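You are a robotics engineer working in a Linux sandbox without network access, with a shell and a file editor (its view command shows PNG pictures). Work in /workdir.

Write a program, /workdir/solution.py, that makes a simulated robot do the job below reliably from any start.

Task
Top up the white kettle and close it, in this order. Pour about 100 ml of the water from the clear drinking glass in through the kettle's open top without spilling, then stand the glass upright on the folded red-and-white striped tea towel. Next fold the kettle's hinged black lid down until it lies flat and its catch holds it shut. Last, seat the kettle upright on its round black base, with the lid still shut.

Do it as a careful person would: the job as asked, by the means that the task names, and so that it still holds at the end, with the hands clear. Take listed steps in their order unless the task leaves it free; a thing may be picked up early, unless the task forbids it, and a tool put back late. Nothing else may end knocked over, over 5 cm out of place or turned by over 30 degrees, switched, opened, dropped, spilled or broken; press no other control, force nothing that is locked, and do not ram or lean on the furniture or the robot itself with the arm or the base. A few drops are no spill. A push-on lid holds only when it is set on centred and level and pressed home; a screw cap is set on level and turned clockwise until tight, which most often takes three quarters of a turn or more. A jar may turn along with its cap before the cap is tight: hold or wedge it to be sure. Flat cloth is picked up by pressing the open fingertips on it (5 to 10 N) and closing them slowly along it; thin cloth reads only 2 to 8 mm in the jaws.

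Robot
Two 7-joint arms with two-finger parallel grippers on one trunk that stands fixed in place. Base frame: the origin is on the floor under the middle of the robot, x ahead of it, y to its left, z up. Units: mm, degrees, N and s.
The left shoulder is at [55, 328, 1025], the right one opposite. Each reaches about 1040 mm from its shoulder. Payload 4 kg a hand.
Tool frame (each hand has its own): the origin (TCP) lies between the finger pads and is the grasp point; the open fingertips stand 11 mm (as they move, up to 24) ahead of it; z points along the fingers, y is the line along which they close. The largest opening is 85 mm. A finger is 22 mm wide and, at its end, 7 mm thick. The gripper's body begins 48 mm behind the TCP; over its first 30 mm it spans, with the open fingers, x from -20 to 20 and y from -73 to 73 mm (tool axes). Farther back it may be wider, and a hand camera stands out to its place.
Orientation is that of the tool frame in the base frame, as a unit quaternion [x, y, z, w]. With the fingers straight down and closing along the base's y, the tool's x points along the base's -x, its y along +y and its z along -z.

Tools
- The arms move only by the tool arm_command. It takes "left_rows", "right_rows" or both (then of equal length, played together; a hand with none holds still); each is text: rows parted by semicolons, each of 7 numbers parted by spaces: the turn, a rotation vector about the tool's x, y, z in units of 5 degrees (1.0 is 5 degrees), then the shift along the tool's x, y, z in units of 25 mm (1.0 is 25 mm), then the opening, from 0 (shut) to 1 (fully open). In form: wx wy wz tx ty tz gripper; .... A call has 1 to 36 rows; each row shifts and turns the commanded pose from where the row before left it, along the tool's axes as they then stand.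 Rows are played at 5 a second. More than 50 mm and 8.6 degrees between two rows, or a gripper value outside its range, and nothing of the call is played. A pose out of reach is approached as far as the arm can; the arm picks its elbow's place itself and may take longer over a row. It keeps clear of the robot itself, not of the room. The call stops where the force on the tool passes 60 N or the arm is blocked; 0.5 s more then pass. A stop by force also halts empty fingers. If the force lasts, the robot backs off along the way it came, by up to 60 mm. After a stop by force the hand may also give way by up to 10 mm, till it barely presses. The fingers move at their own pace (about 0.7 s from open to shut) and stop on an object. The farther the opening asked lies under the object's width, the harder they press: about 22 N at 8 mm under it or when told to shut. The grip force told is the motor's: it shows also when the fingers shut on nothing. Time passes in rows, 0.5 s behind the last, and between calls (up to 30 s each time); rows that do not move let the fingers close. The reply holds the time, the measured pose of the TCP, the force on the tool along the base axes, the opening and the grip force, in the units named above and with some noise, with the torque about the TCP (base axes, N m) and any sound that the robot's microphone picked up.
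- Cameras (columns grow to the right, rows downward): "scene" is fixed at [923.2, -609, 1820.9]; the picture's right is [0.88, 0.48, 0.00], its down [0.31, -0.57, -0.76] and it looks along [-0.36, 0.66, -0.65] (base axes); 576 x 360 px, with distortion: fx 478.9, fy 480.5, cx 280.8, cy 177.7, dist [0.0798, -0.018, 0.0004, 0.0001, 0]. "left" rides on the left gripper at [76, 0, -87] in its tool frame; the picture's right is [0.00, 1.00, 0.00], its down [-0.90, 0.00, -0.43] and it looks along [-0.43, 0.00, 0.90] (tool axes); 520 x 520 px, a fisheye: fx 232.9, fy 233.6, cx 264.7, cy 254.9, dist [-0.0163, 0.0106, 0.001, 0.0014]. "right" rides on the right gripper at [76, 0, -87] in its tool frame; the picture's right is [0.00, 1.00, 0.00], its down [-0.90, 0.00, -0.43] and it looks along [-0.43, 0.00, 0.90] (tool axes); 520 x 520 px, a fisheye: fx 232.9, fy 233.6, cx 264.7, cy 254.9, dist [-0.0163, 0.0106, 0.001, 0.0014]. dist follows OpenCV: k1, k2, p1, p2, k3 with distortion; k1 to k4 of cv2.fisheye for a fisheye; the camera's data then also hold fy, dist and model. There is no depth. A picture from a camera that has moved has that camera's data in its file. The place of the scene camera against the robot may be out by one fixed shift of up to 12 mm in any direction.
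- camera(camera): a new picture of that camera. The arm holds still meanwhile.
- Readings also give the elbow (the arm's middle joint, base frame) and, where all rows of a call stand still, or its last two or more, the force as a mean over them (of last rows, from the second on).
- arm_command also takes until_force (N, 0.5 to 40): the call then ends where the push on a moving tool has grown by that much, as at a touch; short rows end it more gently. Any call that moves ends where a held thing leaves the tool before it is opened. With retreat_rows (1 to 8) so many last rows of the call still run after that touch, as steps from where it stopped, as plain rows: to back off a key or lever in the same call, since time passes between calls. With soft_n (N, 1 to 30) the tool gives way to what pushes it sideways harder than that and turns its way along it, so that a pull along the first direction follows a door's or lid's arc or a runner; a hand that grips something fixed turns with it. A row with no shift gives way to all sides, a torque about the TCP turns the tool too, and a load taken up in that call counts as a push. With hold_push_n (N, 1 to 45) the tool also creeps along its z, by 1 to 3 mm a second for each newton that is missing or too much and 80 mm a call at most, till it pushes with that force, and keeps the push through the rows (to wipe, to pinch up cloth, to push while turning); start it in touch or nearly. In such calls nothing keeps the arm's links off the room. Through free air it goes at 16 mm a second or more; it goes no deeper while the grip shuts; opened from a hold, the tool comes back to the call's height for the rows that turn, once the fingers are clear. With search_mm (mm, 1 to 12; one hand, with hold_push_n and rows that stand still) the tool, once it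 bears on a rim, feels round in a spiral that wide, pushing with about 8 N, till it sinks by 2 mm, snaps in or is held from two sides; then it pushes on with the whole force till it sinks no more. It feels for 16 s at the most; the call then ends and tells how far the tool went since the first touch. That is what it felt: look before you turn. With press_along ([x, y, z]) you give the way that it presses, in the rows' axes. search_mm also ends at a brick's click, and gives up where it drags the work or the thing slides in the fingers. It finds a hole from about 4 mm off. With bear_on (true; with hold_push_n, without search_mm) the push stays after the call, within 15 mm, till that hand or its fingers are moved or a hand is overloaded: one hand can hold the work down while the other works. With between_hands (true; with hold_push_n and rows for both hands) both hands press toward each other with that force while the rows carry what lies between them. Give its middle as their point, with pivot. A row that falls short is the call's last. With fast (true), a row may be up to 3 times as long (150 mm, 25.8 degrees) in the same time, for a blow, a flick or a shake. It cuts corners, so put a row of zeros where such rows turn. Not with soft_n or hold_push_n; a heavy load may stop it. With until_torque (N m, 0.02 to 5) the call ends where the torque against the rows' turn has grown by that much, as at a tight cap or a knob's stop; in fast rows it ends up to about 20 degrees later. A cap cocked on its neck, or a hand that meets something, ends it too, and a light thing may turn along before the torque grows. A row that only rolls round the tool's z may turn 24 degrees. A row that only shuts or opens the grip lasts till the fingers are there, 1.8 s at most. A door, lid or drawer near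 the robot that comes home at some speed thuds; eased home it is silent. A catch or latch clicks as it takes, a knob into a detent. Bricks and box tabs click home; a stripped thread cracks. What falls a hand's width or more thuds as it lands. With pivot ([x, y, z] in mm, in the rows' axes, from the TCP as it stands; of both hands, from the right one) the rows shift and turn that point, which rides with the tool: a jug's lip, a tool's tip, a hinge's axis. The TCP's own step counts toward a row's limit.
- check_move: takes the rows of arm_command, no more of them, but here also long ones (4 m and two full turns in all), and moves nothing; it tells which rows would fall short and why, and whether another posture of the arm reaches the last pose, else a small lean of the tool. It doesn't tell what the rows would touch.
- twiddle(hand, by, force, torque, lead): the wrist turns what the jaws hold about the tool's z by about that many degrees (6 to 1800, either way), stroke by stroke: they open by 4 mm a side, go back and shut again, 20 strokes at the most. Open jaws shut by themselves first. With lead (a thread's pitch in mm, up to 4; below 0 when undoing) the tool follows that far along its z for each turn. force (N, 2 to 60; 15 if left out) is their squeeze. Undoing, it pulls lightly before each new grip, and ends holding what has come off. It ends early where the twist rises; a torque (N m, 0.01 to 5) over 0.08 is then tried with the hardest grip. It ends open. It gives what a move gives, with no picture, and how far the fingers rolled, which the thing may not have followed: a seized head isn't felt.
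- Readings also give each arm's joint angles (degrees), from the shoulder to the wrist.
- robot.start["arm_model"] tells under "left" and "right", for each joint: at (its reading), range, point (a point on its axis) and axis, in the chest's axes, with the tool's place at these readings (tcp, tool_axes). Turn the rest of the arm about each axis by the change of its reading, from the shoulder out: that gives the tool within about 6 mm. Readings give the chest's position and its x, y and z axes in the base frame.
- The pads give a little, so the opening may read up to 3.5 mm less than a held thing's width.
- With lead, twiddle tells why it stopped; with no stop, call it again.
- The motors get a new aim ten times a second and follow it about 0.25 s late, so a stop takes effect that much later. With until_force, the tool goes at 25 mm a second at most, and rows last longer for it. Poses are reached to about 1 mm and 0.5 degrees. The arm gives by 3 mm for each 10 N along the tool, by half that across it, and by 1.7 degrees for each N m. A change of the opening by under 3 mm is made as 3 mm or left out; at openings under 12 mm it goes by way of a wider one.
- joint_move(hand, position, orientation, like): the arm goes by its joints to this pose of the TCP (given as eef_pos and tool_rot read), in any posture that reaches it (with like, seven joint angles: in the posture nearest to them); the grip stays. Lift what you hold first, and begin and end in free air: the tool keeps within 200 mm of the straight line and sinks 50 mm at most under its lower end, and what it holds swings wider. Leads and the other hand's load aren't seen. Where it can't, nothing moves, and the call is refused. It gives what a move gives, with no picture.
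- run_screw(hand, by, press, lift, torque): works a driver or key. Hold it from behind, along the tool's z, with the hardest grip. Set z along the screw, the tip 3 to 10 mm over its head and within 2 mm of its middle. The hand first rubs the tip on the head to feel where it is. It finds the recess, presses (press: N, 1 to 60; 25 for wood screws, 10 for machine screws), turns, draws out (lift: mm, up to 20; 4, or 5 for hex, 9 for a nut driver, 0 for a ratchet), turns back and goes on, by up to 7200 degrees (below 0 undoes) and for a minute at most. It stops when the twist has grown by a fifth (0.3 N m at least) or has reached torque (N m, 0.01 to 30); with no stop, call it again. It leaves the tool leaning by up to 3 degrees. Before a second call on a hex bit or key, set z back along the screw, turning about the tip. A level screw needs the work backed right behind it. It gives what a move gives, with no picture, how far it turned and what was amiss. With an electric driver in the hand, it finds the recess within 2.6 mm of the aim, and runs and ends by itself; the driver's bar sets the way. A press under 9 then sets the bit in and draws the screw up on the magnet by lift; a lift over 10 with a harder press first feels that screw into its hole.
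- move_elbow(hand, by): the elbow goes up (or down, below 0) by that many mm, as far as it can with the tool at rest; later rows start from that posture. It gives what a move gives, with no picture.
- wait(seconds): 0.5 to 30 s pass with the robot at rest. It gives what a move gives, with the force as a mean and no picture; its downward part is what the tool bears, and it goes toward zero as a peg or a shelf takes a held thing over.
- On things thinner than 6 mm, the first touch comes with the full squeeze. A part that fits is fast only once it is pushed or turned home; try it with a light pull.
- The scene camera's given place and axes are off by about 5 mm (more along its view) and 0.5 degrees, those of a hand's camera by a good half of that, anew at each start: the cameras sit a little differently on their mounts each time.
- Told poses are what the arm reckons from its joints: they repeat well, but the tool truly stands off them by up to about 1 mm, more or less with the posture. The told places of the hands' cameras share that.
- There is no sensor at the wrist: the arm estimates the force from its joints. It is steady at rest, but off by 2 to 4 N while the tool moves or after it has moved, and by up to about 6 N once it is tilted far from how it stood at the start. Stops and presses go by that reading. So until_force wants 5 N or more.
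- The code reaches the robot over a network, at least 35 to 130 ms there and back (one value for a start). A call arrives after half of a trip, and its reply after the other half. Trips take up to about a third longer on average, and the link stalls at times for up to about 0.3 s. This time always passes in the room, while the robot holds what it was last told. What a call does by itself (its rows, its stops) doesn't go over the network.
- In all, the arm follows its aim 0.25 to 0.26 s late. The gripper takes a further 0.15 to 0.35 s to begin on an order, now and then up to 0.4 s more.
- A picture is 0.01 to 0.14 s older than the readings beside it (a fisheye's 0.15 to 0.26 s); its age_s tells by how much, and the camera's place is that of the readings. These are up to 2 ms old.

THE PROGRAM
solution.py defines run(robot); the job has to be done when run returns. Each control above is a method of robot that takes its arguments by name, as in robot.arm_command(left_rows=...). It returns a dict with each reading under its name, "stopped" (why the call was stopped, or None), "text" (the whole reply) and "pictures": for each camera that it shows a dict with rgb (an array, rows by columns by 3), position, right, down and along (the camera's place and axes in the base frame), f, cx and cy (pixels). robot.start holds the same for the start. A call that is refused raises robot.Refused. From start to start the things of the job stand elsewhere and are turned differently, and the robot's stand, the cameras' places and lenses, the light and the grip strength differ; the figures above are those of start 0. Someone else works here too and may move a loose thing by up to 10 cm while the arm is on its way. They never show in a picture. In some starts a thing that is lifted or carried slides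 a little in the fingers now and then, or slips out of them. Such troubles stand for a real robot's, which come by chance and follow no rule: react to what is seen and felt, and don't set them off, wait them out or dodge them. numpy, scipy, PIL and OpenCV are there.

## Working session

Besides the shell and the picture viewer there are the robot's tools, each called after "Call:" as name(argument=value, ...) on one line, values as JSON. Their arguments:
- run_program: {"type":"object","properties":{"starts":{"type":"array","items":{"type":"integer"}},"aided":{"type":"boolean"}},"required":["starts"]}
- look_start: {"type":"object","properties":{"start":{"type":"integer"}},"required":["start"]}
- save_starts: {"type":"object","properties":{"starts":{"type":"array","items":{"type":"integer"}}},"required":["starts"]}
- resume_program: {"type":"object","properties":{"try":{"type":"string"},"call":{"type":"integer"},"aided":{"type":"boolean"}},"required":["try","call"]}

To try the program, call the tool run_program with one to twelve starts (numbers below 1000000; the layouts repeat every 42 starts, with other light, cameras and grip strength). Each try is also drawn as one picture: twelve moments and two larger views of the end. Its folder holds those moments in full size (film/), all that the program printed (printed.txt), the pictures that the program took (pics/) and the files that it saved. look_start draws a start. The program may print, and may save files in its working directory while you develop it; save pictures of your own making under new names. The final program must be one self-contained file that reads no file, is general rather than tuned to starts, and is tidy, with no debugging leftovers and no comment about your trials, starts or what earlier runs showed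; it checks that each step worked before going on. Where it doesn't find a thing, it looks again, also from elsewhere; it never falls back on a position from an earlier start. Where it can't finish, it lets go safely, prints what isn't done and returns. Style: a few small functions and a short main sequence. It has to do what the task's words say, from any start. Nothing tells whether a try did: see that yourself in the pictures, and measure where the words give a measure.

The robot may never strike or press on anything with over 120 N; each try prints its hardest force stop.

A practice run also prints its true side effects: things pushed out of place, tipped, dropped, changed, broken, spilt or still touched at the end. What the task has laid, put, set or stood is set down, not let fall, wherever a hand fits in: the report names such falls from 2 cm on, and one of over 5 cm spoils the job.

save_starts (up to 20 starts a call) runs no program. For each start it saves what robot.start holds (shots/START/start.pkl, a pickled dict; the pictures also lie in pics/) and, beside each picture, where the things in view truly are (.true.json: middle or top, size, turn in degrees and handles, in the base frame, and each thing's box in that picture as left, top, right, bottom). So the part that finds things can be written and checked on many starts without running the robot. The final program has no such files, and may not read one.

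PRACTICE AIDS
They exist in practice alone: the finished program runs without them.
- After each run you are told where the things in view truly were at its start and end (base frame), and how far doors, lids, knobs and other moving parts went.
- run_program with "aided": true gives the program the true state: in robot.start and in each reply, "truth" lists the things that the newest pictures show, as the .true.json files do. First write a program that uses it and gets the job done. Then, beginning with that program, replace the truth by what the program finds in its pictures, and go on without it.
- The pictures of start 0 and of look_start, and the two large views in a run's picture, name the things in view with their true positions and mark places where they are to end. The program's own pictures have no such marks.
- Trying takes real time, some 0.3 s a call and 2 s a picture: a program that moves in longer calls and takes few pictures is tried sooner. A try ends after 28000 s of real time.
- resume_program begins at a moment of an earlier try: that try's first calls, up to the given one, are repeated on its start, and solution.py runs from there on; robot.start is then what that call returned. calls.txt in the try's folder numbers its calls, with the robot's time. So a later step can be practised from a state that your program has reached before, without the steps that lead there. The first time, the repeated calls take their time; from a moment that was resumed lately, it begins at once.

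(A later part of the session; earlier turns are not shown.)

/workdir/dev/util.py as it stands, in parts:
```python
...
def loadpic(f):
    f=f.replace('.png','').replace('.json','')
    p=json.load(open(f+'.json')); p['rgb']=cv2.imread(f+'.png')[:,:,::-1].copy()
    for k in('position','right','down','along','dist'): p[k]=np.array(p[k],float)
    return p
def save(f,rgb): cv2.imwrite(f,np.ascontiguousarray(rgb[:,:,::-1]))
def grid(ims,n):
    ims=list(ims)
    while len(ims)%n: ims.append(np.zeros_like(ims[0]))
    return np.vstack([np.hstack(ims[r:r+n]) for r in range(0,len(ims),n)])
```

View /workdir/dev/v.png

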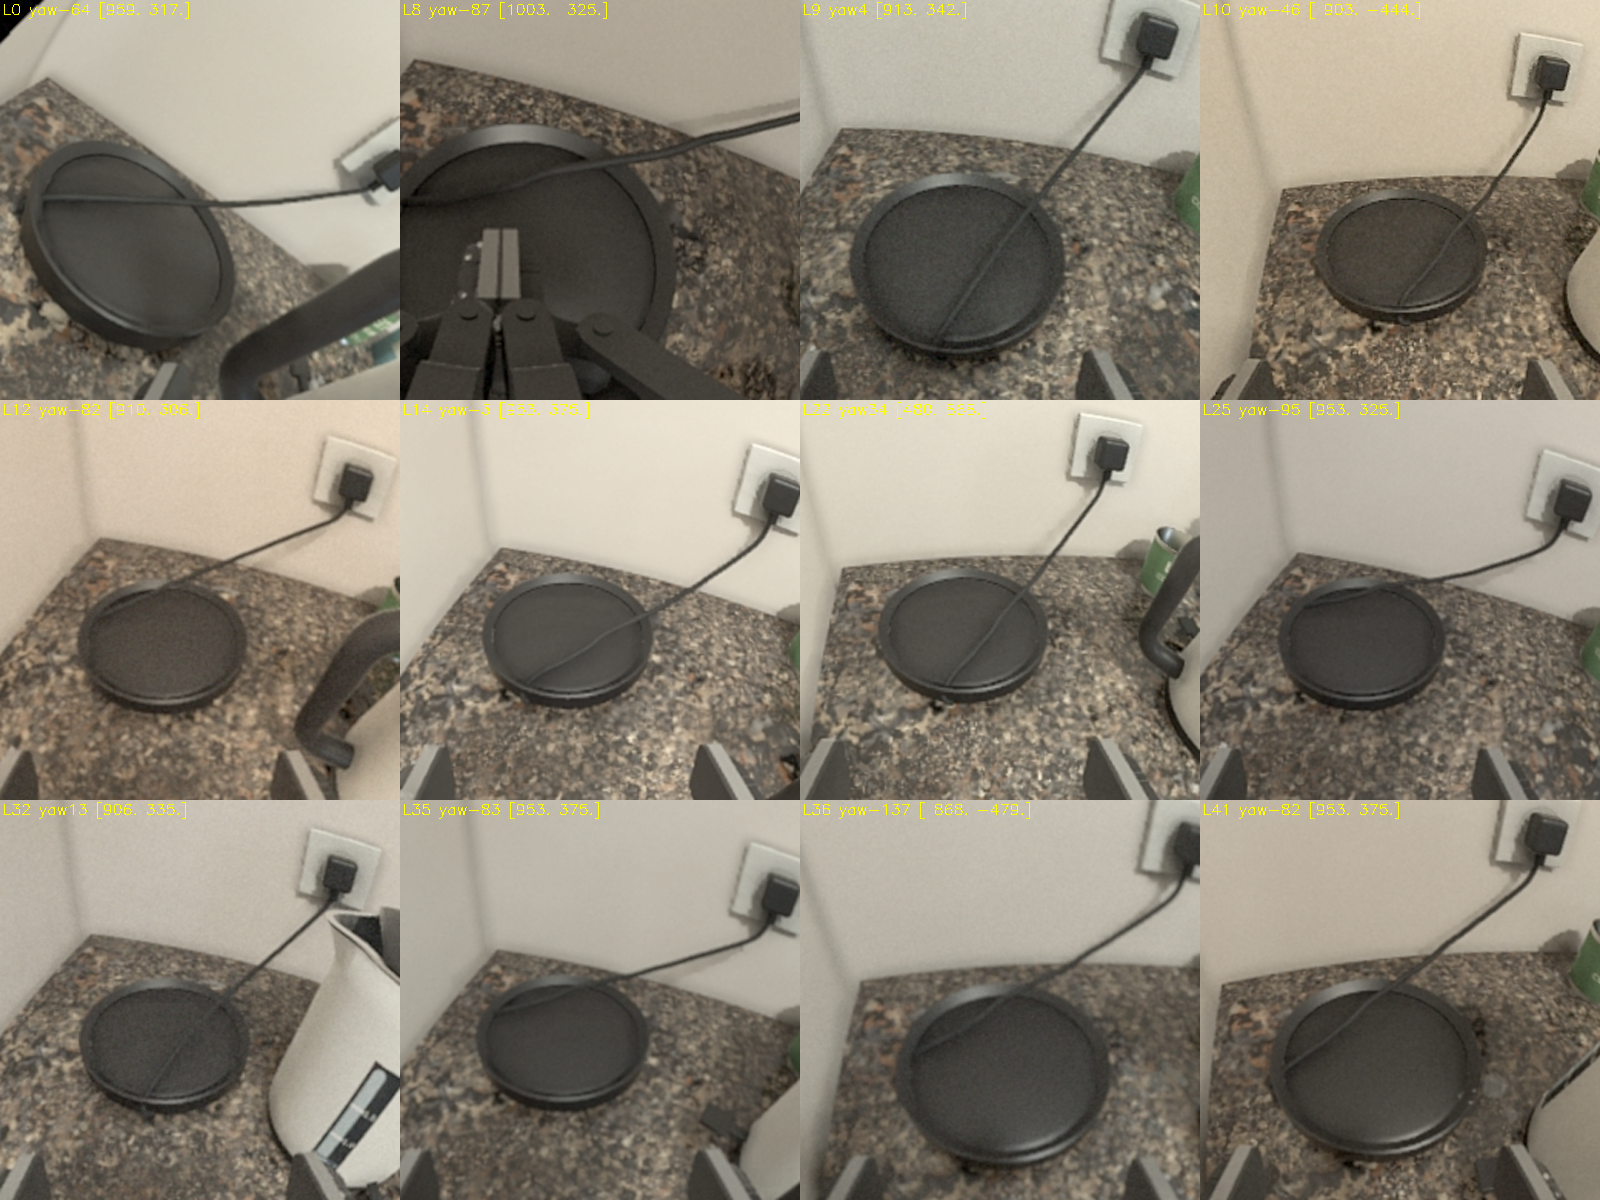

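Call:
run_program(starts=[37831,37832,37833,37835,37836,37841,37806,37808,37802,37810,37838,37839])

```text
start 37831: the program ran to its end; ended at 481 s after 347 calls; force stops 0; side effects: none; picture: runs/090_start37831/film.png
truly, at the start (base frame, mm): drinking glass middle [687.0, 63.0, 956.0], turned 147.0 degrees; kettle middle [879.0, 109.0, 1008.0], turned 92.0 degrees; folded tea towel middle [612.0, 436.0, 918.0], turned 98.0 degrees; kettle lid middle [877.0, 131.0, 1166.0], turned to 81.8 degrees (shut 0.0, open 82.0); kettle base top [921.0, 426.0, 927.0], turned 176.0 degrees
truly, at the end (base frame, mm): drinking glass middle [606.0, 436.0, 973.0], turned -175.0 degrees; kettle middle [920.0, 399.0, 1024.0], turned -93.0 degrees; folded tea towel middle [612.0, 436.0, 918.0], turned 98.0 degrees; kettle lid middle [922.0, 427.0, 1125.0], turned to -0.0 degrees (shut 0.0, open 82.0); kettle base top [921.0, 426.0, 927.0], turned 176.0 degrees; kettle switch middle [823.0, 379.0, 948.0], turned to 0.0 degrees (shut 0.0, open 14.0); kettle base middle [921.0, 426.0, 921.0], turned -94.0 degrees; kettle base cord middle [1047.0, 271.0, 944.0]; top kitchen unit drawer middle [725.0, 249.0, 787.0], slid to 0.0 (shut 0.0, open 475.0); kettle base plug middle [1088.0, 190.0, 1080.0], turned -90.0 degrees; empty condensed milk tin middle [1030.0, 80.0, 951.0], turned -180.0 degrees; washing-up liquid cap middle [1008.0, -19.0, 1091.0], turned -90.0 degrees; bottle of washing-up liquid middle [1008.0, -19.0, 1002.0], turned -90.0 degrees
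truly, parts that move: kettle lid turns from 0 (shut) to 82 (open) degrees: 81.8 at the start, -0 to 81.9 on the way, -0 at the end; kettle switch turns from 0 (shut) to 14 (open) degrees: 0 at the start, 0 to 0 on the way, 0 at the end; top kitchen unit drawer slides from 0 (shut) to 475 (open) mm: 0 at the start, 0 to 0 on the way, 0 at the end; tap spout turns from 0 (shut) to 60 (open) degrees: 0 at the start, 0 to 0 on the way, 0 at the end; second kitchen unit drawer slides from 0 (shut) to 475 (open) mm: 0 at the start, 0 to 0 on the way, 0 at the end
About 97 ml were poured.
All done.

start 37832: the program ran to its end; ended at 313 s after 212 calls; force stops 0; side effects: none; picture: runs/090_start37832/film.png
truly, at the start (base frame, mm): drinking glass middle [633.0, 96.0, 956.0], turned 98.0 degrees; kettle middle [871.0, 106.0, 1008.0], turned -96.0 degrees; folded tea towel middle [627.0, 275.0, 918.0], turned 128.0 degrees; kettle lid middle [869.0, 84.0, 1166.0], turned to 81.8 degrees (shut 0.0, open 82.0); kettle base top [906.0, 335.0, 927.0], turned 13.0 degrees
truly, at the end (base frame, mm): drinking glass middle [623.0, 273.0, 973.0], turned 76.0 degrees; kettle middle [908.0, 294.0, 1029.0], turned -117.0 degrees; folded tea towel middle [627.0, 275.0, 918.0], turned 128.0 degrees; kettle lid middle [923.0, 324.0, 1129.0], turned to -0.0 degrees (shut 0.0, open 82.0); kettle switch middle [809.0, 312.0, 955.0], turned to 0.0 degrees (shut 0.0, open 14.0); kettle base cord middle [954.0, 251.0, 960.0]; kettle base middle [918.0, 322.0, 921.0], turned 98.0 degrees; top kitchen unit drawer middle [725.0, 249.0, 787.0], slid to 0.0 (shut 0.0, open 475.0); kettle base plug middle [1088.0, 190.0, 1080.0], turned -90.0 degrees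; empty condensed milk tin middle [1030.0, 80.0, 951.0], turned -180.0 degrees; washing-up liquid cap middle [1008.0, -19.0, 1091.0], turned -90.0 degrees; bottle of washing-up liquid middle [1008.0, -19.0, 1002.0], turned -90.0 degrees; second kitchen unit drawer middle [725.0, 249.0, 642.0], slid to 0.0 (shut 0.0, open 475.0)
truly, parts that move: kettle lid turns from 0 (shut) to 82 (open) degrees: 81.8 at the start, -0 to 81.8 on the way, -0 at the end; kettle switch turns from 0 (shut) to 14 (open) degrees: 0 at the start, 0 to 0 on the way, 0 at the end; top kitchen unit drawer slides from 0 (shut) to 475 (open) mm: 0 at the start, 0 to 0 on the way, 0 at the end; second kitchen unit drawer slides from 0 (shut) to 475 (open) mm: 0 at the start, 0 to 0 on the way, 0 at the end; tap spout turns from 0 (shut) to 60 (open) degrees: 0 at the start, 0 to 0 on the way, 0 at the end
About 97 ml were poured.
All done.

start 37833: the program ran to its end; ended at 478 s after 312 calls; force stops 0; side effects: none; picture: runs/090_start37833/film.png
truly, at the start (base frame, mm): drinking glass middle [669.0, -95.0, 956.0], turned -72.0 degrees; kettle middle [893.0, 59.0, 1008.0], turned -102.0 degrees; folded tea towel middle [615.0, 358.0, 918.0], turned -76.0 degrees; kettle lid middle [889.0, 38.0, 1166.0], turned to 81.8 degrees (shut 0.0, open 82.0); kettle base top [916.0, 377.0, 927.0], turned 180.0 degrees
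truly, at the end (base frame, mm): drinking glass middle [616.0, 357.0, 973.0], turned -49.0 degrees; kettle middle [921.0, 344.0, 1024.0], turned -90.0 degrees; folded tea towel middle [615.0, 358.0, 918.0], turned -76.0 degrees; kettle lid middle [922.0, 372.0, 1125.0], turned to -0.0 degrees (shut 0.0, open 82.0); kettle base top [916.0, 377.0, 927.0], turned 180.0 degrees; kettle switch middle [824.0, 320.0, 948.0], turned to 0.0 degrees (shut 0.0, open 14.0); kettle base middle [916.0, 377.0, 921.0], turned -90.0 degrees; top kitchen unit drawer middle [775.0, 199.0, 787.0], slid to 0.0 (shut 0.0, open 475.0); kettle base cord middle [1071.0, 232.0, 949.0]; kettle base plug middle [1138.0, 140.0, 1080.0], turned -90.0 degrees; empty condensed milk tin middle [1080.0, 30.0, 951.0], turned -180.0 degrees; second kitchen unit drawer middle [775.0, 199.0, 642.0], slid to 0.0 (shut 0.0, open 475.0)
truly, parts that move: kettle lid turns from 0 (shut) to 82 (open) degrees: 81.8 at the start, -0 to 82 on the way, -0 at the end; kettle switch turns from 0 (shut) to 14 (open) degrees: 0 at the start, 0 to 0 on the way, 0 at the end; top kitchen unit drawer slides from 0 (shut) to 475 (open) mm: 0 at the start, 0 to 0 on the way, 0 at the end; second kitchen unit drawer slides from 0 (shut) to 475 (open) mm: 0 at the start, 0 to 0 on the way, 0 at the end
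About 99 ml were poured.
All done.

start 37835: the program ran to its end; ended at 492 s after 362 calls; force stops 0; side effects: none; picture: runs/090_start37835/film.png
truly, at the start (base frame, mm): drinking glass middle [610.0, -55.0, 956.0], turned 144.0 degrees; kettle middle [861.0, 76.0, 1008.0], turned -89.0 degrees; folded tea towel middle [591.0, 442.0, 918.0], turned -112.0 degrees; kettle lid middle [862.0, 54.0, 1166.0], turned to 81.8 degrees (shut 0.0, open 82.0); kettle base top [953.0, 375.0, 927.0], turned -83.0 degrees
truly, at the end (base frame, mm): drinking glass middle [590.0, 438.0, 973.0], turned 164.0 degrees; kettle middle [948.0, 384.0, 1027.0], turned 139.0 degrees; folded tea towel middle [591.0, 442.0, 918.0], turned -112.0 degrees; kettle lid middle [962.0, 365.0, 1129.0], turned to -0.0 degrees (shut 0.0, open 82.0); kettle base cord middle [1028.0, 312.0, 958.0]; kettle base middle [972.0, 361.0, 921.0], turned -5.0 degrees; kettle base plug middle [1088.0, 190.0, 1080.0], turned -90.0 degrees; empty condensed milk tin middle [1030.0, 80.0, 951.0], turned -180.0 degrees; washing-up liquid cap middle [1008.0, -19.0, 1091.0], turned -90.0 degrees; top kitchen unit drawer middle [725.0, 249.0, 787.0], slid to 0.0 (shut 0.0, open 475.0); bottle of washing-up liquid middle [1008.0, -19.0, 1002.0], turned -90.0 degrees
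truly, parts that move: kettle lid turns from 0 (shut) to 82 (open) degrees: 81.8 at the start, -0 to 82 on the way, -0 at the end; kettle switch turns from 0 (shut) to 14 (open) degrees: 0 at the start, 0 to 0 on the way, 0 at the end; top kitchen unit drawer slides from 0 (shut) to 475 (open) mm: 0 at the start, 0 to 0 on the way, 0 at the end; second kitchen unit drawer slides from 0 (shut) to 475 (open) mm: 0 at the start, 0 to 0 on the way, 0 at the end; tap spout turns from 0 (shut) to 60 (open) degrees: 0 at the start, 0 to 0 on the way, 0 at the end
About 97 ml were poured.
All done.

start 37836: the program ran to its end; ended at 329 s after 230 calls; force stops 0; side effects: none; picture: runs/090_start37836/film.png
truly, at the start (base frame, mm): drinking glass middle [387.0, -359.0, 956.0], turned -87.0 degrees; kettle middle [603.0, -590.0, 1008.0], turned -147.0 degrees; folded tea towel middle [574.0, -286.0, 918.0], turned -105.0 degrees; kettle lid middle [585.0, -602.0, 1166.0], turned to 81.8 degrees (shut 0.0, open 82.0); kettle base top [868.0, -479.0, 927.0], turned -137.0 degrees; kettle switch middle [530.0, -522.0, 932.0], turned to 0.0 degrees (shut 0.0, open 14.0); door lever middle [8.0, 660.0, 1021.0], turned to -0.0 degrees (shut 0.0, open 40.0); top kitchen unit drawer middle [618.0, -408.0, 787.0], slid to 0.0 (shut 0.0, open 475.0)
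truly, at the end (base frame, mm): drinking glass middle [572.0, -285.0, 973.0], turned 163.0 degrees; kettle middle [843.0, -502.0, 1026.0], turned -164.0 degrees; folded tea towel middle [574.0, -286.0, 918.0], turned -105.0 degrees; kettle lid middle [864.0, -493.0, 1129.0], turned to -0.0 degrees (shut 0.0, open 82.0); kettle switch middle [797.0, -418.0, 946.0], turned to 0.0 degrees (shut 0.0, open 14.0); kettle base middle [872.0, -499.0, 921.0], turned -53.0 degrees; kettle base cord middle [879.0, -581.0, 957.0]; kettle base plug middle [833.0, -705.0, 1080.0], turned -135.0 degrees; door lever middle [8.0, 660.0, 1021.0], turned to -0.0 degrees (shut 0.0, open 40.0); empty condensed milk tin middle [714.0, -742.0, 951.0], turned 135.0 degrees; washing-up liquid cap middle [629.0, -797.0, 1091.0], turned -135.0 degrees
truly, parts that move: kettle lid turns from 0 (shut) to 82 (open) degrees: 81.8 at the start, -0 to 81.9 on the way, -0 at the end; kettle switch turns from 0 (shut) to 14 (open) degrees: 0 at the start, 0 to 0 on the way, 0 at the end; door lever turns from 0 (shut) to 40 (open) degrees: -0 at the start, -0 to -0 on the way, -0 at the end; top kitchen unit drawer slides from 0 (shut) to 475 (open) mm: 0 at the start, 0 to 0 on the way, 0 at the end; second kitchen unit drawer slides from 0 (shut) to 475 (open) mm: 0 at the start, 0 to 0 on the way, 0 at the end; tap spout turns from 0 (shut) to 60 (open) degrees: 0 at the start, 0 to 0 on the way, 0 at the end
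About 96 ml were poured.
All done.

start 37841: the program ran to its end; ended at 499 s after 349 calls; force stops 0; side effects: none; picture: runs/090_start37841/film.png
truly, at the start (base frame, mm): drinking glass middle [537.0, 2.0, 956.0], turned 83.0 degrees; kettle middle [817.0, 163.0, 1008.0], turned -99.0 degrees; folded tea towel middle [655.0, 443.0, 918.0], turned -125.0 degrees; kettle lid middle [815.0, 141.0, 1166.0], turned to 81.8 degrees (shut 0.0, open 82.0); kettle base top [953.0, 375.0, 927.0], turned -82.0 degrees; kettle switch middle [718.0, 154.0, 932.0], turned to 0.0 degrees (shut 0.0, open 14.0)
truly, at the end (base frame, mm): drinking glass middle [653.0, 439.0, 973.0], turned 96.0 degrees; kettle middle [951.0, 381.0, 1028.0], turned 122.0 degrees; folded tea towel middle [655.0, 443.0, 918.0], turned -125.0 degrees; kettle lid middle [958.0, 358.0, 1129.0], turned to -0.0 degrees (shut 0.0, open 82.0); kettle base middle [971.0, 358.0, 921.0], turned -1.0 degrees; kettle base cord middle [1028.0, 310.0, 957.0]; kettle base plug middle [1088.0, 190.0, 1080.0], turned -90.0 degrees; empty condensed milk tin middle [1030.0, 80.0, 951.0], turned -180.0 degrees; top kitchen unit drawer middle [725.0, 249.0, 787.0], slid to 0.0 (shut 0.0, open 475.0); washing-up liquid cap middle [1008.0, -19.0, 1091.0], turned -90.0 degrees; bottle of washing-up liquid middle [1008.0, -19.0, 1002.0], turned -90.0 degrees
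truly, parts that move: kettle lid turns from 0 (shut) to 82 (open) degrees: 81.8 at the start, -0 to 81.9 on the way, -0 at the end; kettle switch turns from 0 (shut) to 14 (open) degrees: 0 at the start, 0 to 0 on the way, 0 at the end; top kitchen unit drawer slides from 0 (shut) to 475 (open) mm: 0 at the start, 0 to 0 on the way, 0 at the end; second kitchen unit drawer slides from 0 (shut) to 475 (open) mm: 0 at the start, 0 to 0 on the way, 0 at the end
About 99 ml were poured.
All done.

start 37806: the program ran to its end; ended at 688 s after 473 calls; force stops 0; side effects: none; picture: runs/090_start37806/film.png
truly, at the start (base frame, mm): drinking glass middle [578.0, -30.0, 956.0], turned 70.0 degrees; kettle middle [781.0, 143.0, 1008.0], turned 2.0 degrees; folded tea towel middle [705.0, 362.0, 918.0], turned 129.0 degrees; kettle lid middle [803.0, 144.0, 1166.0], turned to 81.8 degrees (shut 0.0, open 82.0); kettle base top [926.0, 457.0, 927.0], turned -180.0 degrees
truly, at the end (base frame, mm): drinking glass middle [702.0, 360.0, 973.0], turned 74.0 degrees; kettle middle [939.0, 422.0, 1024.0], turned -69.0 degrees; folded tea towel middle [705.0, 362.0, 918.0], turned 129.0 degrees; kettle lid middle [929.0, 449.0, 1125.0], turned to -0.0 degrees (shut 0.0, open 82.0); kettle base top [926.0, 457.0, 927.0], turned -180.0 degrees; kettle switch middle [857.0, 365.0, 948.0], turned to 0.0 degrees (shut 0.0, open 14.0); kettle base middle [926.0, 457.0, 921.0], turned -90.0 degrees; kettle base cord middle [1051.0, 301.0, 951.0]; top kitchen unit drawer middle [725.0, 249.0, 787.0], slid to 0.0 (shut 0.0, open 475.0); kettle base plug middle [1088.0, 190.0, 1080.0], turned -90.0 degrees; empty condensed milk tin middle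 [1030.0, 80.0, 951.0], turned -180.0 degrees; washing-up liquid cap middle [1008.0, -19.0, 1091.0], turned -90.0 degrees
truly, parts that move: kettle lid turns from 0 (shut) to 82 (open) degrees: 81.8 at the start, -0 to 81.9 on the way, -0 at the end; kettle switch turns from 0 (shut) to 14 (open) degrees: 0 at the start, 0 to 0 on the way, 0 at the end; top kitchen unit drawer slides from 0 (shut) to 475 (open) mm: 0 at the start, 0 to 0 on the way, 0 at the end; second kitchen unit drawer slides from 0 (shut) to 475 (open) mm: 0 at the start, 0 to 0 on the way, 0 at the end
About 151 ml were poured.
Trouble: the kettle does not sit on its base.
All done.

start 37808: the program ran to its end; ended at 499 s after 362 calls; force stops 0; side effects: none; picture: runs/090_start37808/film.png
truly, at the start (base frame, mm): drinking glass middle [676.0, 146.0, 956.0], turned -49.0 degrees; kettle middle [893.0, 94.0, 1008.0], turned 7.0 degrees; folded tea towel middle [625.0, 324.0, 918.0], turned 100.0 degrees; kettle lid middle [915.0, 97.0, 1166.0], turned to 81.8 degrees (shut 0.0, open 82.0); kettle base top [1003.0, 325.0, 927.0], turned -87.0 degrees
truly, at the end (base frame, mm): drinking glass middle [625.0, 323.0, 973.0], turned -49.0 degrees; kettle middle [954.0, 343.0, 1027.0], turned 113.0 degrees; folded tea towel middle [625.0, 324.0, 918.0], turned 100.0 degrees; kettle lid middle [959.0, 316.0, 1128.0], turned to -0.0 degrees (shut 0.0, open 82.0); kettle base middle [976.0, 312.0, 921.0], turned -14.0 degrees; kettle base cord middle [1065.0, 258.0, 960.0]; top kitchen unit drawer middle [775.0, 199.0, 787.0], slid to 0.0 (shut 0.0, open 475.0); kettle base plug middle [1138.0, 140.0, 1080.0], turned -90.0 degrees; empty condensed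 milk tin middle [1080.0, 30.0, 951.0], turned -180.0 degrees; washing-up liquid cap middle [1058.0, -69.0, 1091.0], turned -90.0 degrees; bottle of washing-up liquid middle [1058.0, -69.0, 1002.0], turned -90.0 degrees; second kitchen unit drawer middle [775.0, 199.0, 642.0], slid to 0.0 (shut 0.0, open 475.0)
truly, parts that move: kettle lid turns from 0 (shut) to 82 (open) degrees: 81.8 at the start, -0 to 81.9 on the way, -0 at the end; kettle switch turns from 0 (shut) to 14 (open) degrees: 0 at the start, 0 to 0 on the way, 0 at the end; top kitchen unit drawer slides from 0 (shut) to 475 (open) mm: 0 at the start, 0 to 0 on the way, 0 at the end; second kitchen unit drawer slides from 0 (shut) to 475 (open) mm: 0 at the start, 0 to 0 on the way, 0 at the end
About 97 ml were poured.
All done.

start 37802: the program ran to its end; ended at 394 s after 272 calls; force stops 0; side effects: none; picture: runs/090_start37802/film.png
truly, at the start (base frame, mm): drinking glass middle [715.0, 531.0, 956.0], turned -93.0 degrees; kettle middle [395.0, 530.0, 1008.0], turned -100.0 degrees; folded tea towel middle [156.0, 651.0, 918.0], turned -43.0 degrees; kettle lid middle [392.0, 509.0, 1166.0], turned to 81.8 degrees (shut 0.0, open 82.0); kettle base top [343.0, 811.0, 927.0], turned -138.0 degrees; kettle switch middle [296.0, 524.0, 932.0], turned to 0.0 degrees (shut 0.0, open 14.0); top kitchen unit drawer middle [408.0, 618.0, 787.0], slid to 0.0 (shut 0.0, open 475.0)
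truly, at the end (base frame, mm): drinking glass middle [158.0, 647.0, 973.0], turned -43.0 degrees; kettle middle [369.0, 804.0, 1024.0], turned -11.0 degrees; folded tea towel middle [156.0, 651.0, 918.0], turned -43.0 degrees; kettle lid middle [341.0, 810.0, 1125.0], turned to -0.0 degrees (shut 0.0, open 82.0); kettle switch middle [374.0, 705.0, 948.0], turned to 0.0 degrees (shut 0.0, open 14.0); kettle base middle [343.0, 811.0, 921.0], turned -48.0 degrees; top kitchen unit drawer middle [408.0, 618.0, 787.0], slid to 0.0 (shut 0.0, open 475.0); kettle base cord middle [570.0, 837.0, 958.0]; kettle base plug middle [705.0, 833.0, 1080.0], turned -45.0 degrees; second kitchen unit drawer middle [408.0, 618.0, 642.0], slid to 0.0 (shut 0.0, open 475.0)
truly, parts that move: kettle lid turns from 0 (shut) to 82 (open) degrees: 81.8 at the start, -0 to 82 on the way, -0 at the end; kettle switch turns from 0 (shut) to 14 (open) degrees: 0 at the start, 0 to 0 on the way, 0 at the end; top kitchen unit drawer slides from 0 (shut) to 475 (open) mm: 0 at the start, 0 to 0 on the way, 0 at the end; tap spout turns from 0 (shut) to 60 (open) degrees: 0 at the start, 0 to 0 on the way, 0 at the end; tap lever turns from 0 (shut) to 40 (open) degrees: -0 at the start, -0 to -0 on the way, -0 at the end; second kitchen unit drawer slides from 0 (shut) to 475 (open) mm: 0 at the start, 0 to 0 on the way, 0 at the end
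About 100 ml were poured.
All done.

start 37810: the program ran to its end; ended at 306 s after 209 calls; force stops 0; side effects: none; picture: runs/090_start37810/film.png
truly, at the start (base frame, mm): drinking glass middle [453.0, -473.0, 956.0], turned 138.0 degrees; kettle middle [638.0, -555.0, 1008.0], turned -147.0 degrees; folded tea towel middle [593.0, -257.0, 918.0], turned 89.0 degrees; kettle lid middle [620.0, -567.0, 1166.0], turned to 81.8 degrees (shut 0.0, open 82.0); kettle base top [903.0, -444.0, 927.0], turned -46.0 degrees; tap spout middle [366.0, -978.0, 1182.0], turned to 0.0 degrees (shut 0.0, open 60.0); sponge middle [255.0, -863.0, 756.0]
truly, at the end (base frame, mm): drinking glass middle [590.0, -256.0, 973.0], turned 41.0 degrees; kettle middle [887.0, -476.0, 1028.0], turned -139.0 degrees; folded tea towel middle [593.0, -257.0, 918.0], turned 89.0 degrees; kettle lid middle [914.0, -458.0, 1128.0], turned to -0.0 degrees (shut 0.0, open 82.0); kettle base top [901.0, -456.0, 927.0], turned -43.0 degrees; kettle switch middle [802.0, -419.0, 957.0], turned to 0.0 degrees (shut 0.0, open 14.0); kettle base middle [901.0, -456.0, 921.0], turned 47.0 degrees; kettle base cord middle [855.0, -533.0, 958.0]; kettle base plug middle [868.0, -670.0, 1080.0], turned -135.0 degrees; top kitchen unit drawer middle [653.0, -372.0, 787.0], slid to 0.0 (shut 0.0, open 475.0); empty condensed milk tin middle [750.0, -707.0, 951.0], turned 135.0 degrees; washing-up liquid cap middle [664.0, -762.0, 1091.0], turned -135.0 degrees
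truly, parts that move: kettle lid turns from 0 (shut) to 82 (open) degrees: 81.8 at the start, -0 to 81.8 on the way, -0 at the end; tap spout turns from 0 (shut) to 60 (open) degrees: 0 at the start, 0 to 0 on the way, 0 at the end; kettle switch turns from 0 (shut) to 14 (open) degrees: 0 at the start, 0 to 0 on the way, 0 at the end; top kitchen unit drawer slides from 0 (shut) to 475 (open) mm: 0 at the start, 0 to 0 on the way, 0 at the end; second kitchen unit drawer slides from 0 (shut) to 475 (open) mm: 0 at the start, 0 to 0 on the way, 0 at the end
About 93 ml were poured.
All done.

start 37838: the program ran to its end; ended at 426 s after 291 calls; force stops 0; side effects: none; picture: runs/090_start37838/film.png
truly, at the start (base frame, mm): drinking glass middle [902.0, -114.0, 956.0], turned -77.0 degrees; kettle middle [856.0, 117.0, 1008.0], turned -2.0 degrees; folded tea towel middle [598.0, 216.0, 918.0], turned -31.0 degrees; kettle lid middle [878.0, 117.0, 1166.0], turned to 81.8 degrees (shut 0.0, open 82.0); kettle base top [818.0, 327.0, 927.0], turned -177.0 degrees
truly, at the end (base frame, mm): drinking glass middle [593.0, 217.0, 973.0], turned -38.0 degrees; kettle middle [795.0, 353.0, 1024.0], turned 137.0 degrees; folded tea towel middle [598.0, 216.0, 918.0], turned -31.0 degrees; kettle lid middle [815.0, 334.0, 1125.0], turned to -0.0 degrees (shut 0.0, open 82.0); kettle base top [818.0, 327.0, 927.0], turned -177.0 degrees; kettle base middle [818.0, 327.0, 921.0], turned -87.0 degrees; top kitchen unit drawer middle [725.0, 199.0, 787.0], slid to 0.0 (shut 0.0, open 475.0); kettle base cord middle [1001.0, 206.0, 948.0]; kettle base plug middle [1088.0, 140.0, 1080.0], turned -90.0 degrees; empty condensed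 milk tin middle [1030.0, 30.0, 951.0], turned -180.0 degrees; washing-up liquid cap middle [1008.0, -69.0, 1091.0], turned -90.0 degrees; second kitchen unit drawer middle [725.0, 199.0, 642.0], slid to 0.0 (shut 0.0, open 475.0); bottle of washing-up liquid middle [1008.0, -69.0, 1002.0], turned -90.0 degrees
truly, parts that move: kettle lid turns from 0 (shut) to 82 (open) degrees: 81.8 at the start, -0 to 81.9 on the way, -0 at the end; kettle switch turns from 0 (shut) to 14 (open) degrees: 0 at the start, 0 to 0 on the way, 0 at the end; top kitchen unit drawer slides from 0 (shut) to 475 (open) mm: 0 at the start, 0 to 0 on the way, 0 at the end; tap spout turns from 0 (shut) to 60 (open) degrees: 0 at the start, 0 to 0 on the way, 0 at the end; tap lever turns from 0 (shut) to 40 (open) degrees: -0 at the start, -0 to -0 on the way, -0 at the end; second kitchen unit drawer slides from 0 (shut) to 475 (open) mm: 0 at the start, 0 to 0 on the way, 0 at the end
About 94 ml were poured.
All done.

start 37839: the program ran to its end; ended at 410 s after 291 calls; force stops 0; side effects: none; picture: runs/090_start37839/film.png
truly, at the start (base frame, mm): drinking glass middle [535.0, -100.0, 956.0], turned 31.0 degrees; kettle middle [760.0, 28.0, 1008.0], turned -4.0 degrees; folded tea towel middle [695.0, 361.0, 918.0], turned 104.0 degrees; kettle lid middle [782.0, 27.0, 1166.0], turned to 81.8 degrees (shut 0.0, open 82.0); kettle base top [928.0, 339.0, 927.0], turned -180.0 degrees
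truly, at the end (base frame, mm): drinking glass middle [695.0, 361.0, 973.0], turned 41.0 degrees; kettle middle [926.0, 308.0, 1024.0], turned -100.0 degrees; folded tea towel middle [695.0, 361.0, 918.0], turned 104.0 degrees; kettle lid middle [931.0, 336.0, 1125.0], turned to -0.0 degrees (shut 0.0, open 82.0); kettle switch middle [827.0, 301.0, 948.0], turned to 0.0 degrees (shut 0.0, open 14.0); kettle base middle [928.0, 339.0, 921.0], turned -90.0 degrees; kettle base cord middle [1052.0, 198.0, 942.0]; top kitchen unit drawer middle [725.0, 199.0, 787.0], slid to 0.0 (shut 0.0, open 475.0); kettle base plug middle [1088.0, 140.0, 1080.0], turned -90.0 degrees; empty condensed milk tin middle [1030.0, 30.0, 951.0], turned -180.0 degrees; washing-up liquid cap middle [1008.0, -69.0, 1091.0], turned -90.0 degrees; bottle of washing-up liquid middle [1008.0, -69.0, 1002.0], turned -90.0 degrees; second kitchen unit drawer middle [725.0, 199.0, 642.0], slid to 0.0 (shut 0.0, open 475.0)
truly, parts that move: kettle lid turns from 0 (shut) to 82 (open) degrees: 81.8 at the start, -0 to 82 on the way, -0 at the end; kettle switch turns from 0 (shut) to 14 (open) degrees: 0 at the start, 0 to 0 on the way, 0 at the end; top kitchen unit drawer slides from 0 (shut) to 475 (open) mm: 0 at the start, 0 to 0 on the way, 0 at the end; second kitchen unit drawer slides from 0 (shut) to 475 (open) mm: 0 at the start, 0 to 0 on the way, 0 at the end; tap spout turns from 0 (shut) to 60 (open) degrees: 0 at the start, 0 to 0 on the way, 0 at the end
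About 100 ml were poured.
All done.
```

```bash
cd /workdir/dev; ls ../runs/090_start37806/pics/*left.png | xargs -n1 basename | tr '\n' ' '; cat devw.py; cat aid.py; cat ds.py; cat tr.py
```

```text
000_left.png 011_left.png 015_left.png 019_left.png 028_left.png 052_left.png 061_left.png 067_left.png 072_left.png 077_left.png 081_left.png 085_left.png 092_left.png 096_left.png 100_left.png 104_left.png 113_left.png 122_left.png 147_left.png 151_left.png 172_left.png 177_left.png 181_left.png 196_left.png 211_left.png 215_left.png 221_left.png 228_left.png 235_left.png 262_left.png 272_left.png 279_left.png 283_left.png 287_left.png 291_left.png 297_left.png 309_left.png 313_left.png 316_left.png 321_left.png 331_left.png 339_left.png 342_left.png 346_left.png 351_left.png 357_left.png 367_left.png 370_left.png 377_left.png 388_left.png 394_left.png 411_left.png 421_left.png 427_left.png 437_left.png 440_left.png 445_left.png 450_left.png 453_left.png 458_left.png 464_left.png 472_left.png 475_left.png 479_left.png 483_left.png 489_left.png 497_left.png 500_left.png # dev helpers: true world of a saved start
def true_poses(T):
    W={}
    if 'kettle' in T:
        k=T['kettle']; c=np.array(k['centre'][:2]+[0.])-33*heading(k['yaw']); c[2]=k['foot_top_z'][0] if k['tilt']==0 else k['centre'][2]-98
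        W['kettle']=pose(c,k['yaw']*UP); lid=T.get('kettle lid')
        if k['tilt'] and lid and lid['centre'][2]-k['centre'][2]<115:
            d=(np.array(lid['centre'])-k['centre'])@W['kettle'][:3,:3]; ty=np.degrees(np.arctan2(d[0],d[2])-np.arctan2(4.7-33,101)); tx=-np.degrees(np.arctan2(d[1],101))
            K=pose(k['centre'],k['yaw']*UP)@pose(turn=(tx,ty,0)); W['kettle']=K@pose((-33,0,-98))
    for a,b in (('glass','drinking glass'),('towel','folded tea towel'),('base','kettle base'),('bottle','bottle of washing-up liquid'),('tin','empty condensed milk tin')):
        if b in T:
            t=T[b]; c=t.get('centre') or t['top']; W[a]=pose(list(c[:2])+[c[2]-46 if a=='glass' else WORKTOP],t['yaw']*UP*(a=='towel'))
    return W
def idle_points(arm):
    tool_pose,points=arm.chain(arm.joints)
    spine=line([*points[1:],tool_pose[:3,3]],25)
    return np.vstack([spine[:,None]+5.5*STAR,MAST[:,None]+4*STAR]).reshape(-1,3)

# ---- dev harness: logging, and comparing perception with the truth
import pickle,sys,traceback,time
np.set_printoptions(precision=1,suppress=True,linewidth=200)
LOG=[]; TRACE=[]; TRUTH={}; META={}; FRESH=set()
class Proxy:
    def __init__(s,robot): s._r=robot; s.start=robot.start; s.Refused=robot.Refused; s.n=0; s.last=robot.start; s.note(robot.start)
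    def note(s,r):
        for t in r.get('truth',[]): TRUTH.setdefault(t['name'],{}).update(t); FRESH.add(t['name'])
    def __getattr__(s,name):
        def call(**k):
            try: r=getattr(s._r,name)(**k); s.n+=1
            except s.Refused as e: print(' REFUSED',str(e)[:200],np.array(k.get('like',0)),end=''); raise
            if name=='camera':
                if k['camera']!='scene': FRESH.clear()
                s.note(r); st=[f.name for f in traceback.extract_stack()]
                LOG.append(dict(where=[x for x in st if x in globals() and x not in('run','look','_real','_observe')],n=s.n,cam=k['camera'],pic=r['pictures'][k['camera']],truth=r.get('truth'),all=copy.deepcopy(TRUTH),last={a:b for a,b in s.last.items() if a not in('pictures','truth')}))
            elif name!='check_move':
                s.last=r; TRACE.append((s.n,name,{a:b for a,b in r.items() if a not in('pictures','truth')}))
                if 'heard' in r['text']: print(' [%d'%s.n,[l for l in r['text'].split('\n') if 'heard' in l][0][7:40]+']',end='')
            return r
        return call
LIMIT={'kettle':5,'glass':5,'base':6,'towel':22,'bottle':20,'tin':20}
def compare(world,names):
    W=true_poses(TRUTH)
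    for n in names:
        if n in W and n in world:
            e,a=np.hypot(*(world[n]-W[n])[:2,3]),apart(world[n],W[n])[1]
            if e>LIMIT[n] or (n=='kettle' and a>4): print(' ERR%d %s %.0f'%(len(LOG)-2,n[:2],e)+('/%.0f'%a if n=='kettle' else ''),end='')
_observe=observe
def observe(arm,world,target=None):
    before=world.but(); load=arm.load; shown=_observe(arm,world,target)
    for l in LOG[-2:]: l.update(name=target,load=load,before=(dict(before),before.lid_angle),after=(dict(world),world.lid_angle),grip=arm.load)
    if target and not shown: print(' UNSEEN%d'%(len(LOG)-2),target[:2],end='')
    moved_=[n for n in before if n!=arm.holding and apart(before[n],world[n])[0]>15]
    for n in moved_: print(' MOVED%d %s %.0f'%(len(LOG)-2,n[:2],apart(before[n],world[n])[0]),end='')
    if before.lid_angle!=world.lid_angle: print(' LID%.0f'%world.lid_angle,end='')
    if TRUTH: compare(world,{target,*moved_,arm.holding if not arm.hooks or world['kettle'][2,3]<960 else None})
    return shown
_survey=survey
def survey(robot):
    arm,world=_survey(robot); META.update(hand=arm.hand,walls=world.walls,cameras=arm.cameras,idle=world.own_body,world=dict(world),tiles=world.tiles,middle=worktop_middle(Picture(robot.start["pictures"]["scene"])))
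    n,d=world.walls; print('%s w%d'%(arm.hand[0],len(d)),end='')
    if len(d)==2:
        for nm,ex in(('bottle',(551,98)),('tin',(452,76))):
            if nm not in world or np.abs(d-n@world[nm][:3,3]-ex).max()>20: print(' ODD',nm,nm in world and d-n@world[nm][:3,3],end='')
    compare(world,['kettle','glass','base','towel']); return arm,world
_print=print
def print(*a,**k):
    e=sys.exc_info()
    if a and str(a[0]).startswith('Trouble') and e[0]: _print(' @%d'%(TRACE[-1][0] if TRACE else 0),e[0].__name__,[(f.name,f.lineno) for f in traceback.extract_tb(e[2])][1:][-4:],end=' ')
    _print(*a,**k)
_real=run
def run(robot):
    t=time.process_time()
    try: _real(Proxy(robot))
    except Exception as e: print(' FAILED',repr(e)[:130],[(f.name,f.lineno) for f in traceback.extract_tb(sys.exc_info()[2])][2:][-4:],end='')
    if 'kettle base' in TRUTH:
        W=true_poses(TRUTH); print(' END',(W['kettle']-W['base'])[:2,3],'z',TRUTH['kettle']['centre'][2]-1025,'tilt',TRUTH['kettle']['tilt'],end='')
    print(' cpu%.0f'%(time.process_time()-t))
    META['trace']=TRACE; META['start']={k:v for k,v in robot.start.items()}
    pickle.dump((META,LOG),open('log.pkl','wb'))
# dataset from logs
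import pickle,sys,glob,time,os
for f in('p1','p2a','p2b','p3','p2c','p2d','p4','devw'): exec(open(f+'.py').read())
import util
np.set_printoptions(precision=1,suppress=True,linewidth=200)
class R: pass
def arm_at(D,reply,h=None):
    r=R(); r.start=D.M['start']; a=Arm(r,h or D.M['hand']); a.reply=reply; return a
def load_run(d):
    M,L=pickle.load(open(f'/workdir/runs/{d}/log.pkl','rb')); D=R(); D.name=d; D.M=M; D.L=L
    if 'middle' in M: D.plane=M['middle']+grid(*[np.arange(-600, 600, 2.5)] * 2, [0])[:, :, 0]
    c=f'/workdir/runs/{d}/cal.pkl'
    if 'cameras' in M: D.err,D.granite=zip(*M['cameras'].values())
    elif os.path.exists(c): D.err,D.bare,D.granite=pickle.load(open(c,'rb'))
    return D
def pic(D,i):
    l=D.L[i]; k=int(l['cam']=='scene')
    return Picture(l['pic'],np.vstack([arm_at(D,l['last'],h).body for h in('left','right')]),D.err[k],D.granite[k])
def true_at(D,i):
    j=i+1 if i+1<len(D.L) and D.L[i]['cam']!='scene' and D.L[i+1]['cam']=='scene' else i
    return true_poses(D.L[j]['all'])
def world_at(D,i,when='before'):
    w=World(D.M['walls'],D.M['idle'],D.M.get('tiles')); w.update(D.L[i][when][0]); w.lid_angle=D.L[i][when][1]; return w
def names(pat='0[3-9]*'):
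    return [d.split('/')[-2] for d in sorted(glob.glob(f'/workdir/runs/{pat}/log.pkl'))]
import sys,pickle,numpy as np
np.set_printoptions(precision=0,suppress=True,linewidth=200)
M,L=pickle.load(open(f'/workdir/runs/{sys.argv[1]}/log.pkl','rb')); h=M['hand']; a,b=int(sys.argv[2]),int(sys.argv[3])
for n,name,r in M['trace']:
    if a<=n<=b: print(n,name[:7],'%.0fs'%r['time'],np.array(r[h+'_eef_pos']),'F',np.array(r[h+'_ft_force']),'w%.1f'%r[h+'_gripper_width'],'el',np.array(r[h+'_elbow']),(r['stopped'] or '')[26:70],np.array(r[h+'_joint angles']) if len(sys.argv)>4 else '')
```

View /workdir/runs/090_start37806/film.png

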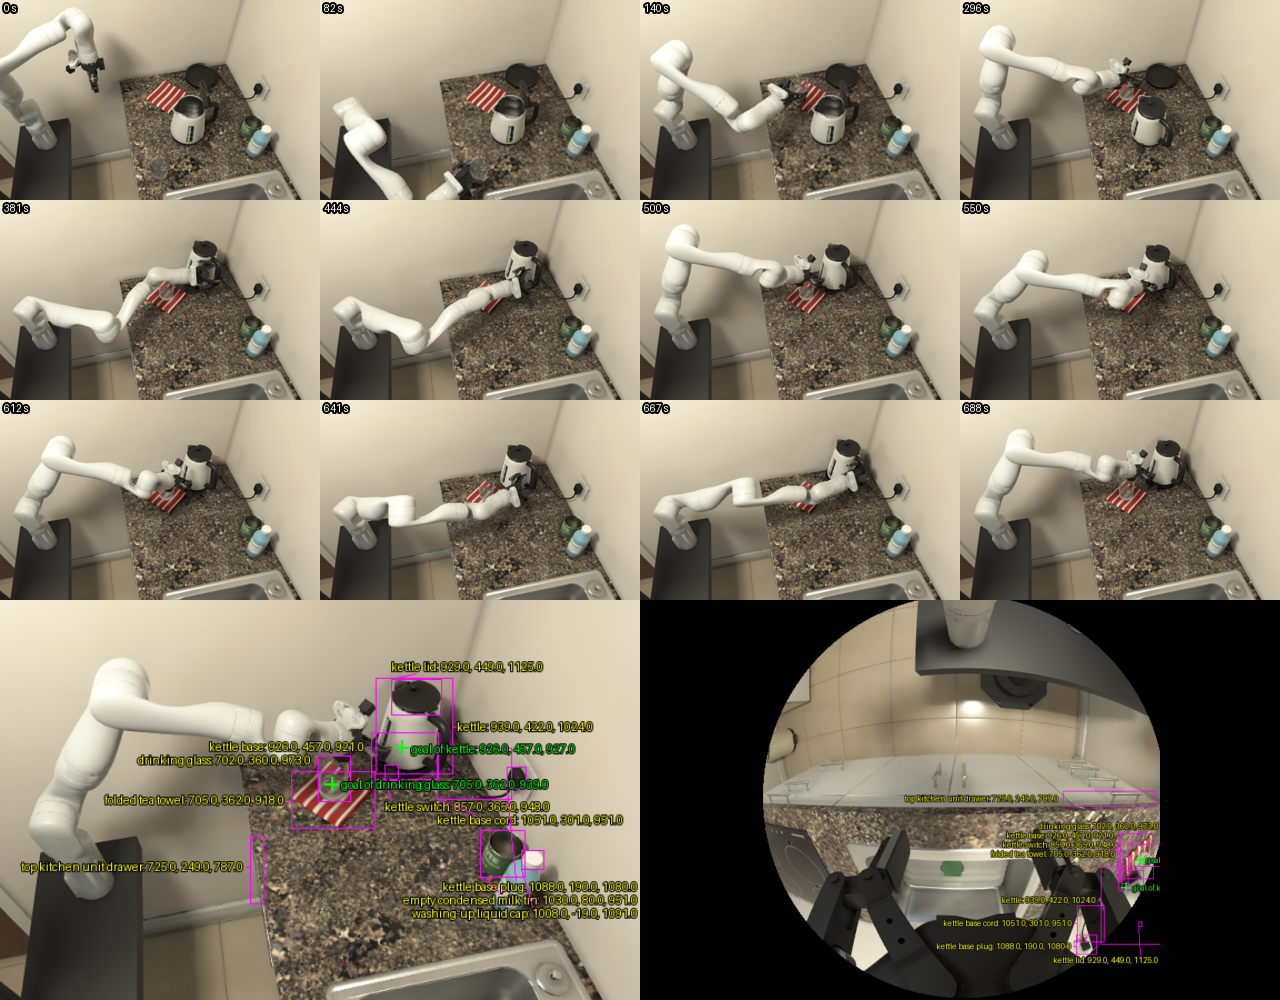

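```bash
cd /workdir/dev; cat > m2.py <<'E'
from util import *
import sys
r=sys.argv[1]; ims=[]
for n in sys.argv[2:]:
    p=loadpic(f'/workdir/runs/{r}/pics/{int(n):03d}_left')
    im=cv2.resize(p['rgb'][150:470,105:425],(480,480),interpolation=cv2.INTER_CUBIC)
    cv2.putText(im,n,(2,14),0,0.5,(255,255,0),1); ims.append(im)
save('v.png',grid(ims,4))
E
python m2.py 090_start37806 67 77 81 85 92 96 100 104; sed -n 55,112p ../runs/090_start37806/calls.txt | tr '\n' ';'; cat ../runs/090_start37806/pics/077_left.json
```

```text
55 95.3 s camera;56 99.2 s joint_move;57 100.6 s wait;58 100.7 s camera;59 100.8 s camera;60 105.6 s arm_command;61 107.0 s wait;62 107.1 s camera;63 107.2 s camera;64 108.6 s arm_command;65 109.9 s wait;66 110.0 s camera;67 110.2 s camera;68 111.5 s arm_command;69 112.8 s wait;70 113.0 s camera;71 113.1 s camera;72 117.9 s arm_command;73 120.5 s wait;74 122.5 s arm_command;75 123.9 s wait;76 124.0 s camera;77 124.1 s camera;78 125.8 s arm_command;79 127.3 s wait;80 127.4 s camera;81 127.5 s camera;82 128.7 s arm_command;83 130.0 s wait;84 130.1 s camera;85 130.2 s camera;86 131.4 s arm_command;87 132.7 s wait;88 132.9 s camera;89 133.0 s camera;90 135.0 s arm_command;91 136.8 s arm_command;92 138.6 s joint_move;93 140.4 s joint_move;94 142.0 s joint_move;95 143.3 s wait;96 143.5 s camera;97 143.7 s camera;98 146.7 s arm_command;99 149.2 s arm_command;100 151.8 s arm_command;101 153.9 s arm_command;102 155.9 s arm_command;103 157.2 s wait;104 157.3 s camera;105 157.5 s camera;106 162.4 s arm_command;107 165.1 s joint_move;108 166.8 s joint_move;109 168.6 s joint_move;110 170.2 s joint_move;111 171.5 s joint_move;112 172.3 s joint_move;{"position": [673.8, 114.7, 1276.5], "right": [0.6445, -0.7646, 0.0024], "down": [-0.5021, -0.4256, -0.7528], "along":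 [0.5766, 0.484, -0.6582], "f": 232.9, "cx": 264.7, "cy": 254.9, "fy": 233.6, "dist": [-0.0163, 0.0106, 0.001, 0.0014], "model": "fisheye", "age_s": 0.237}
```

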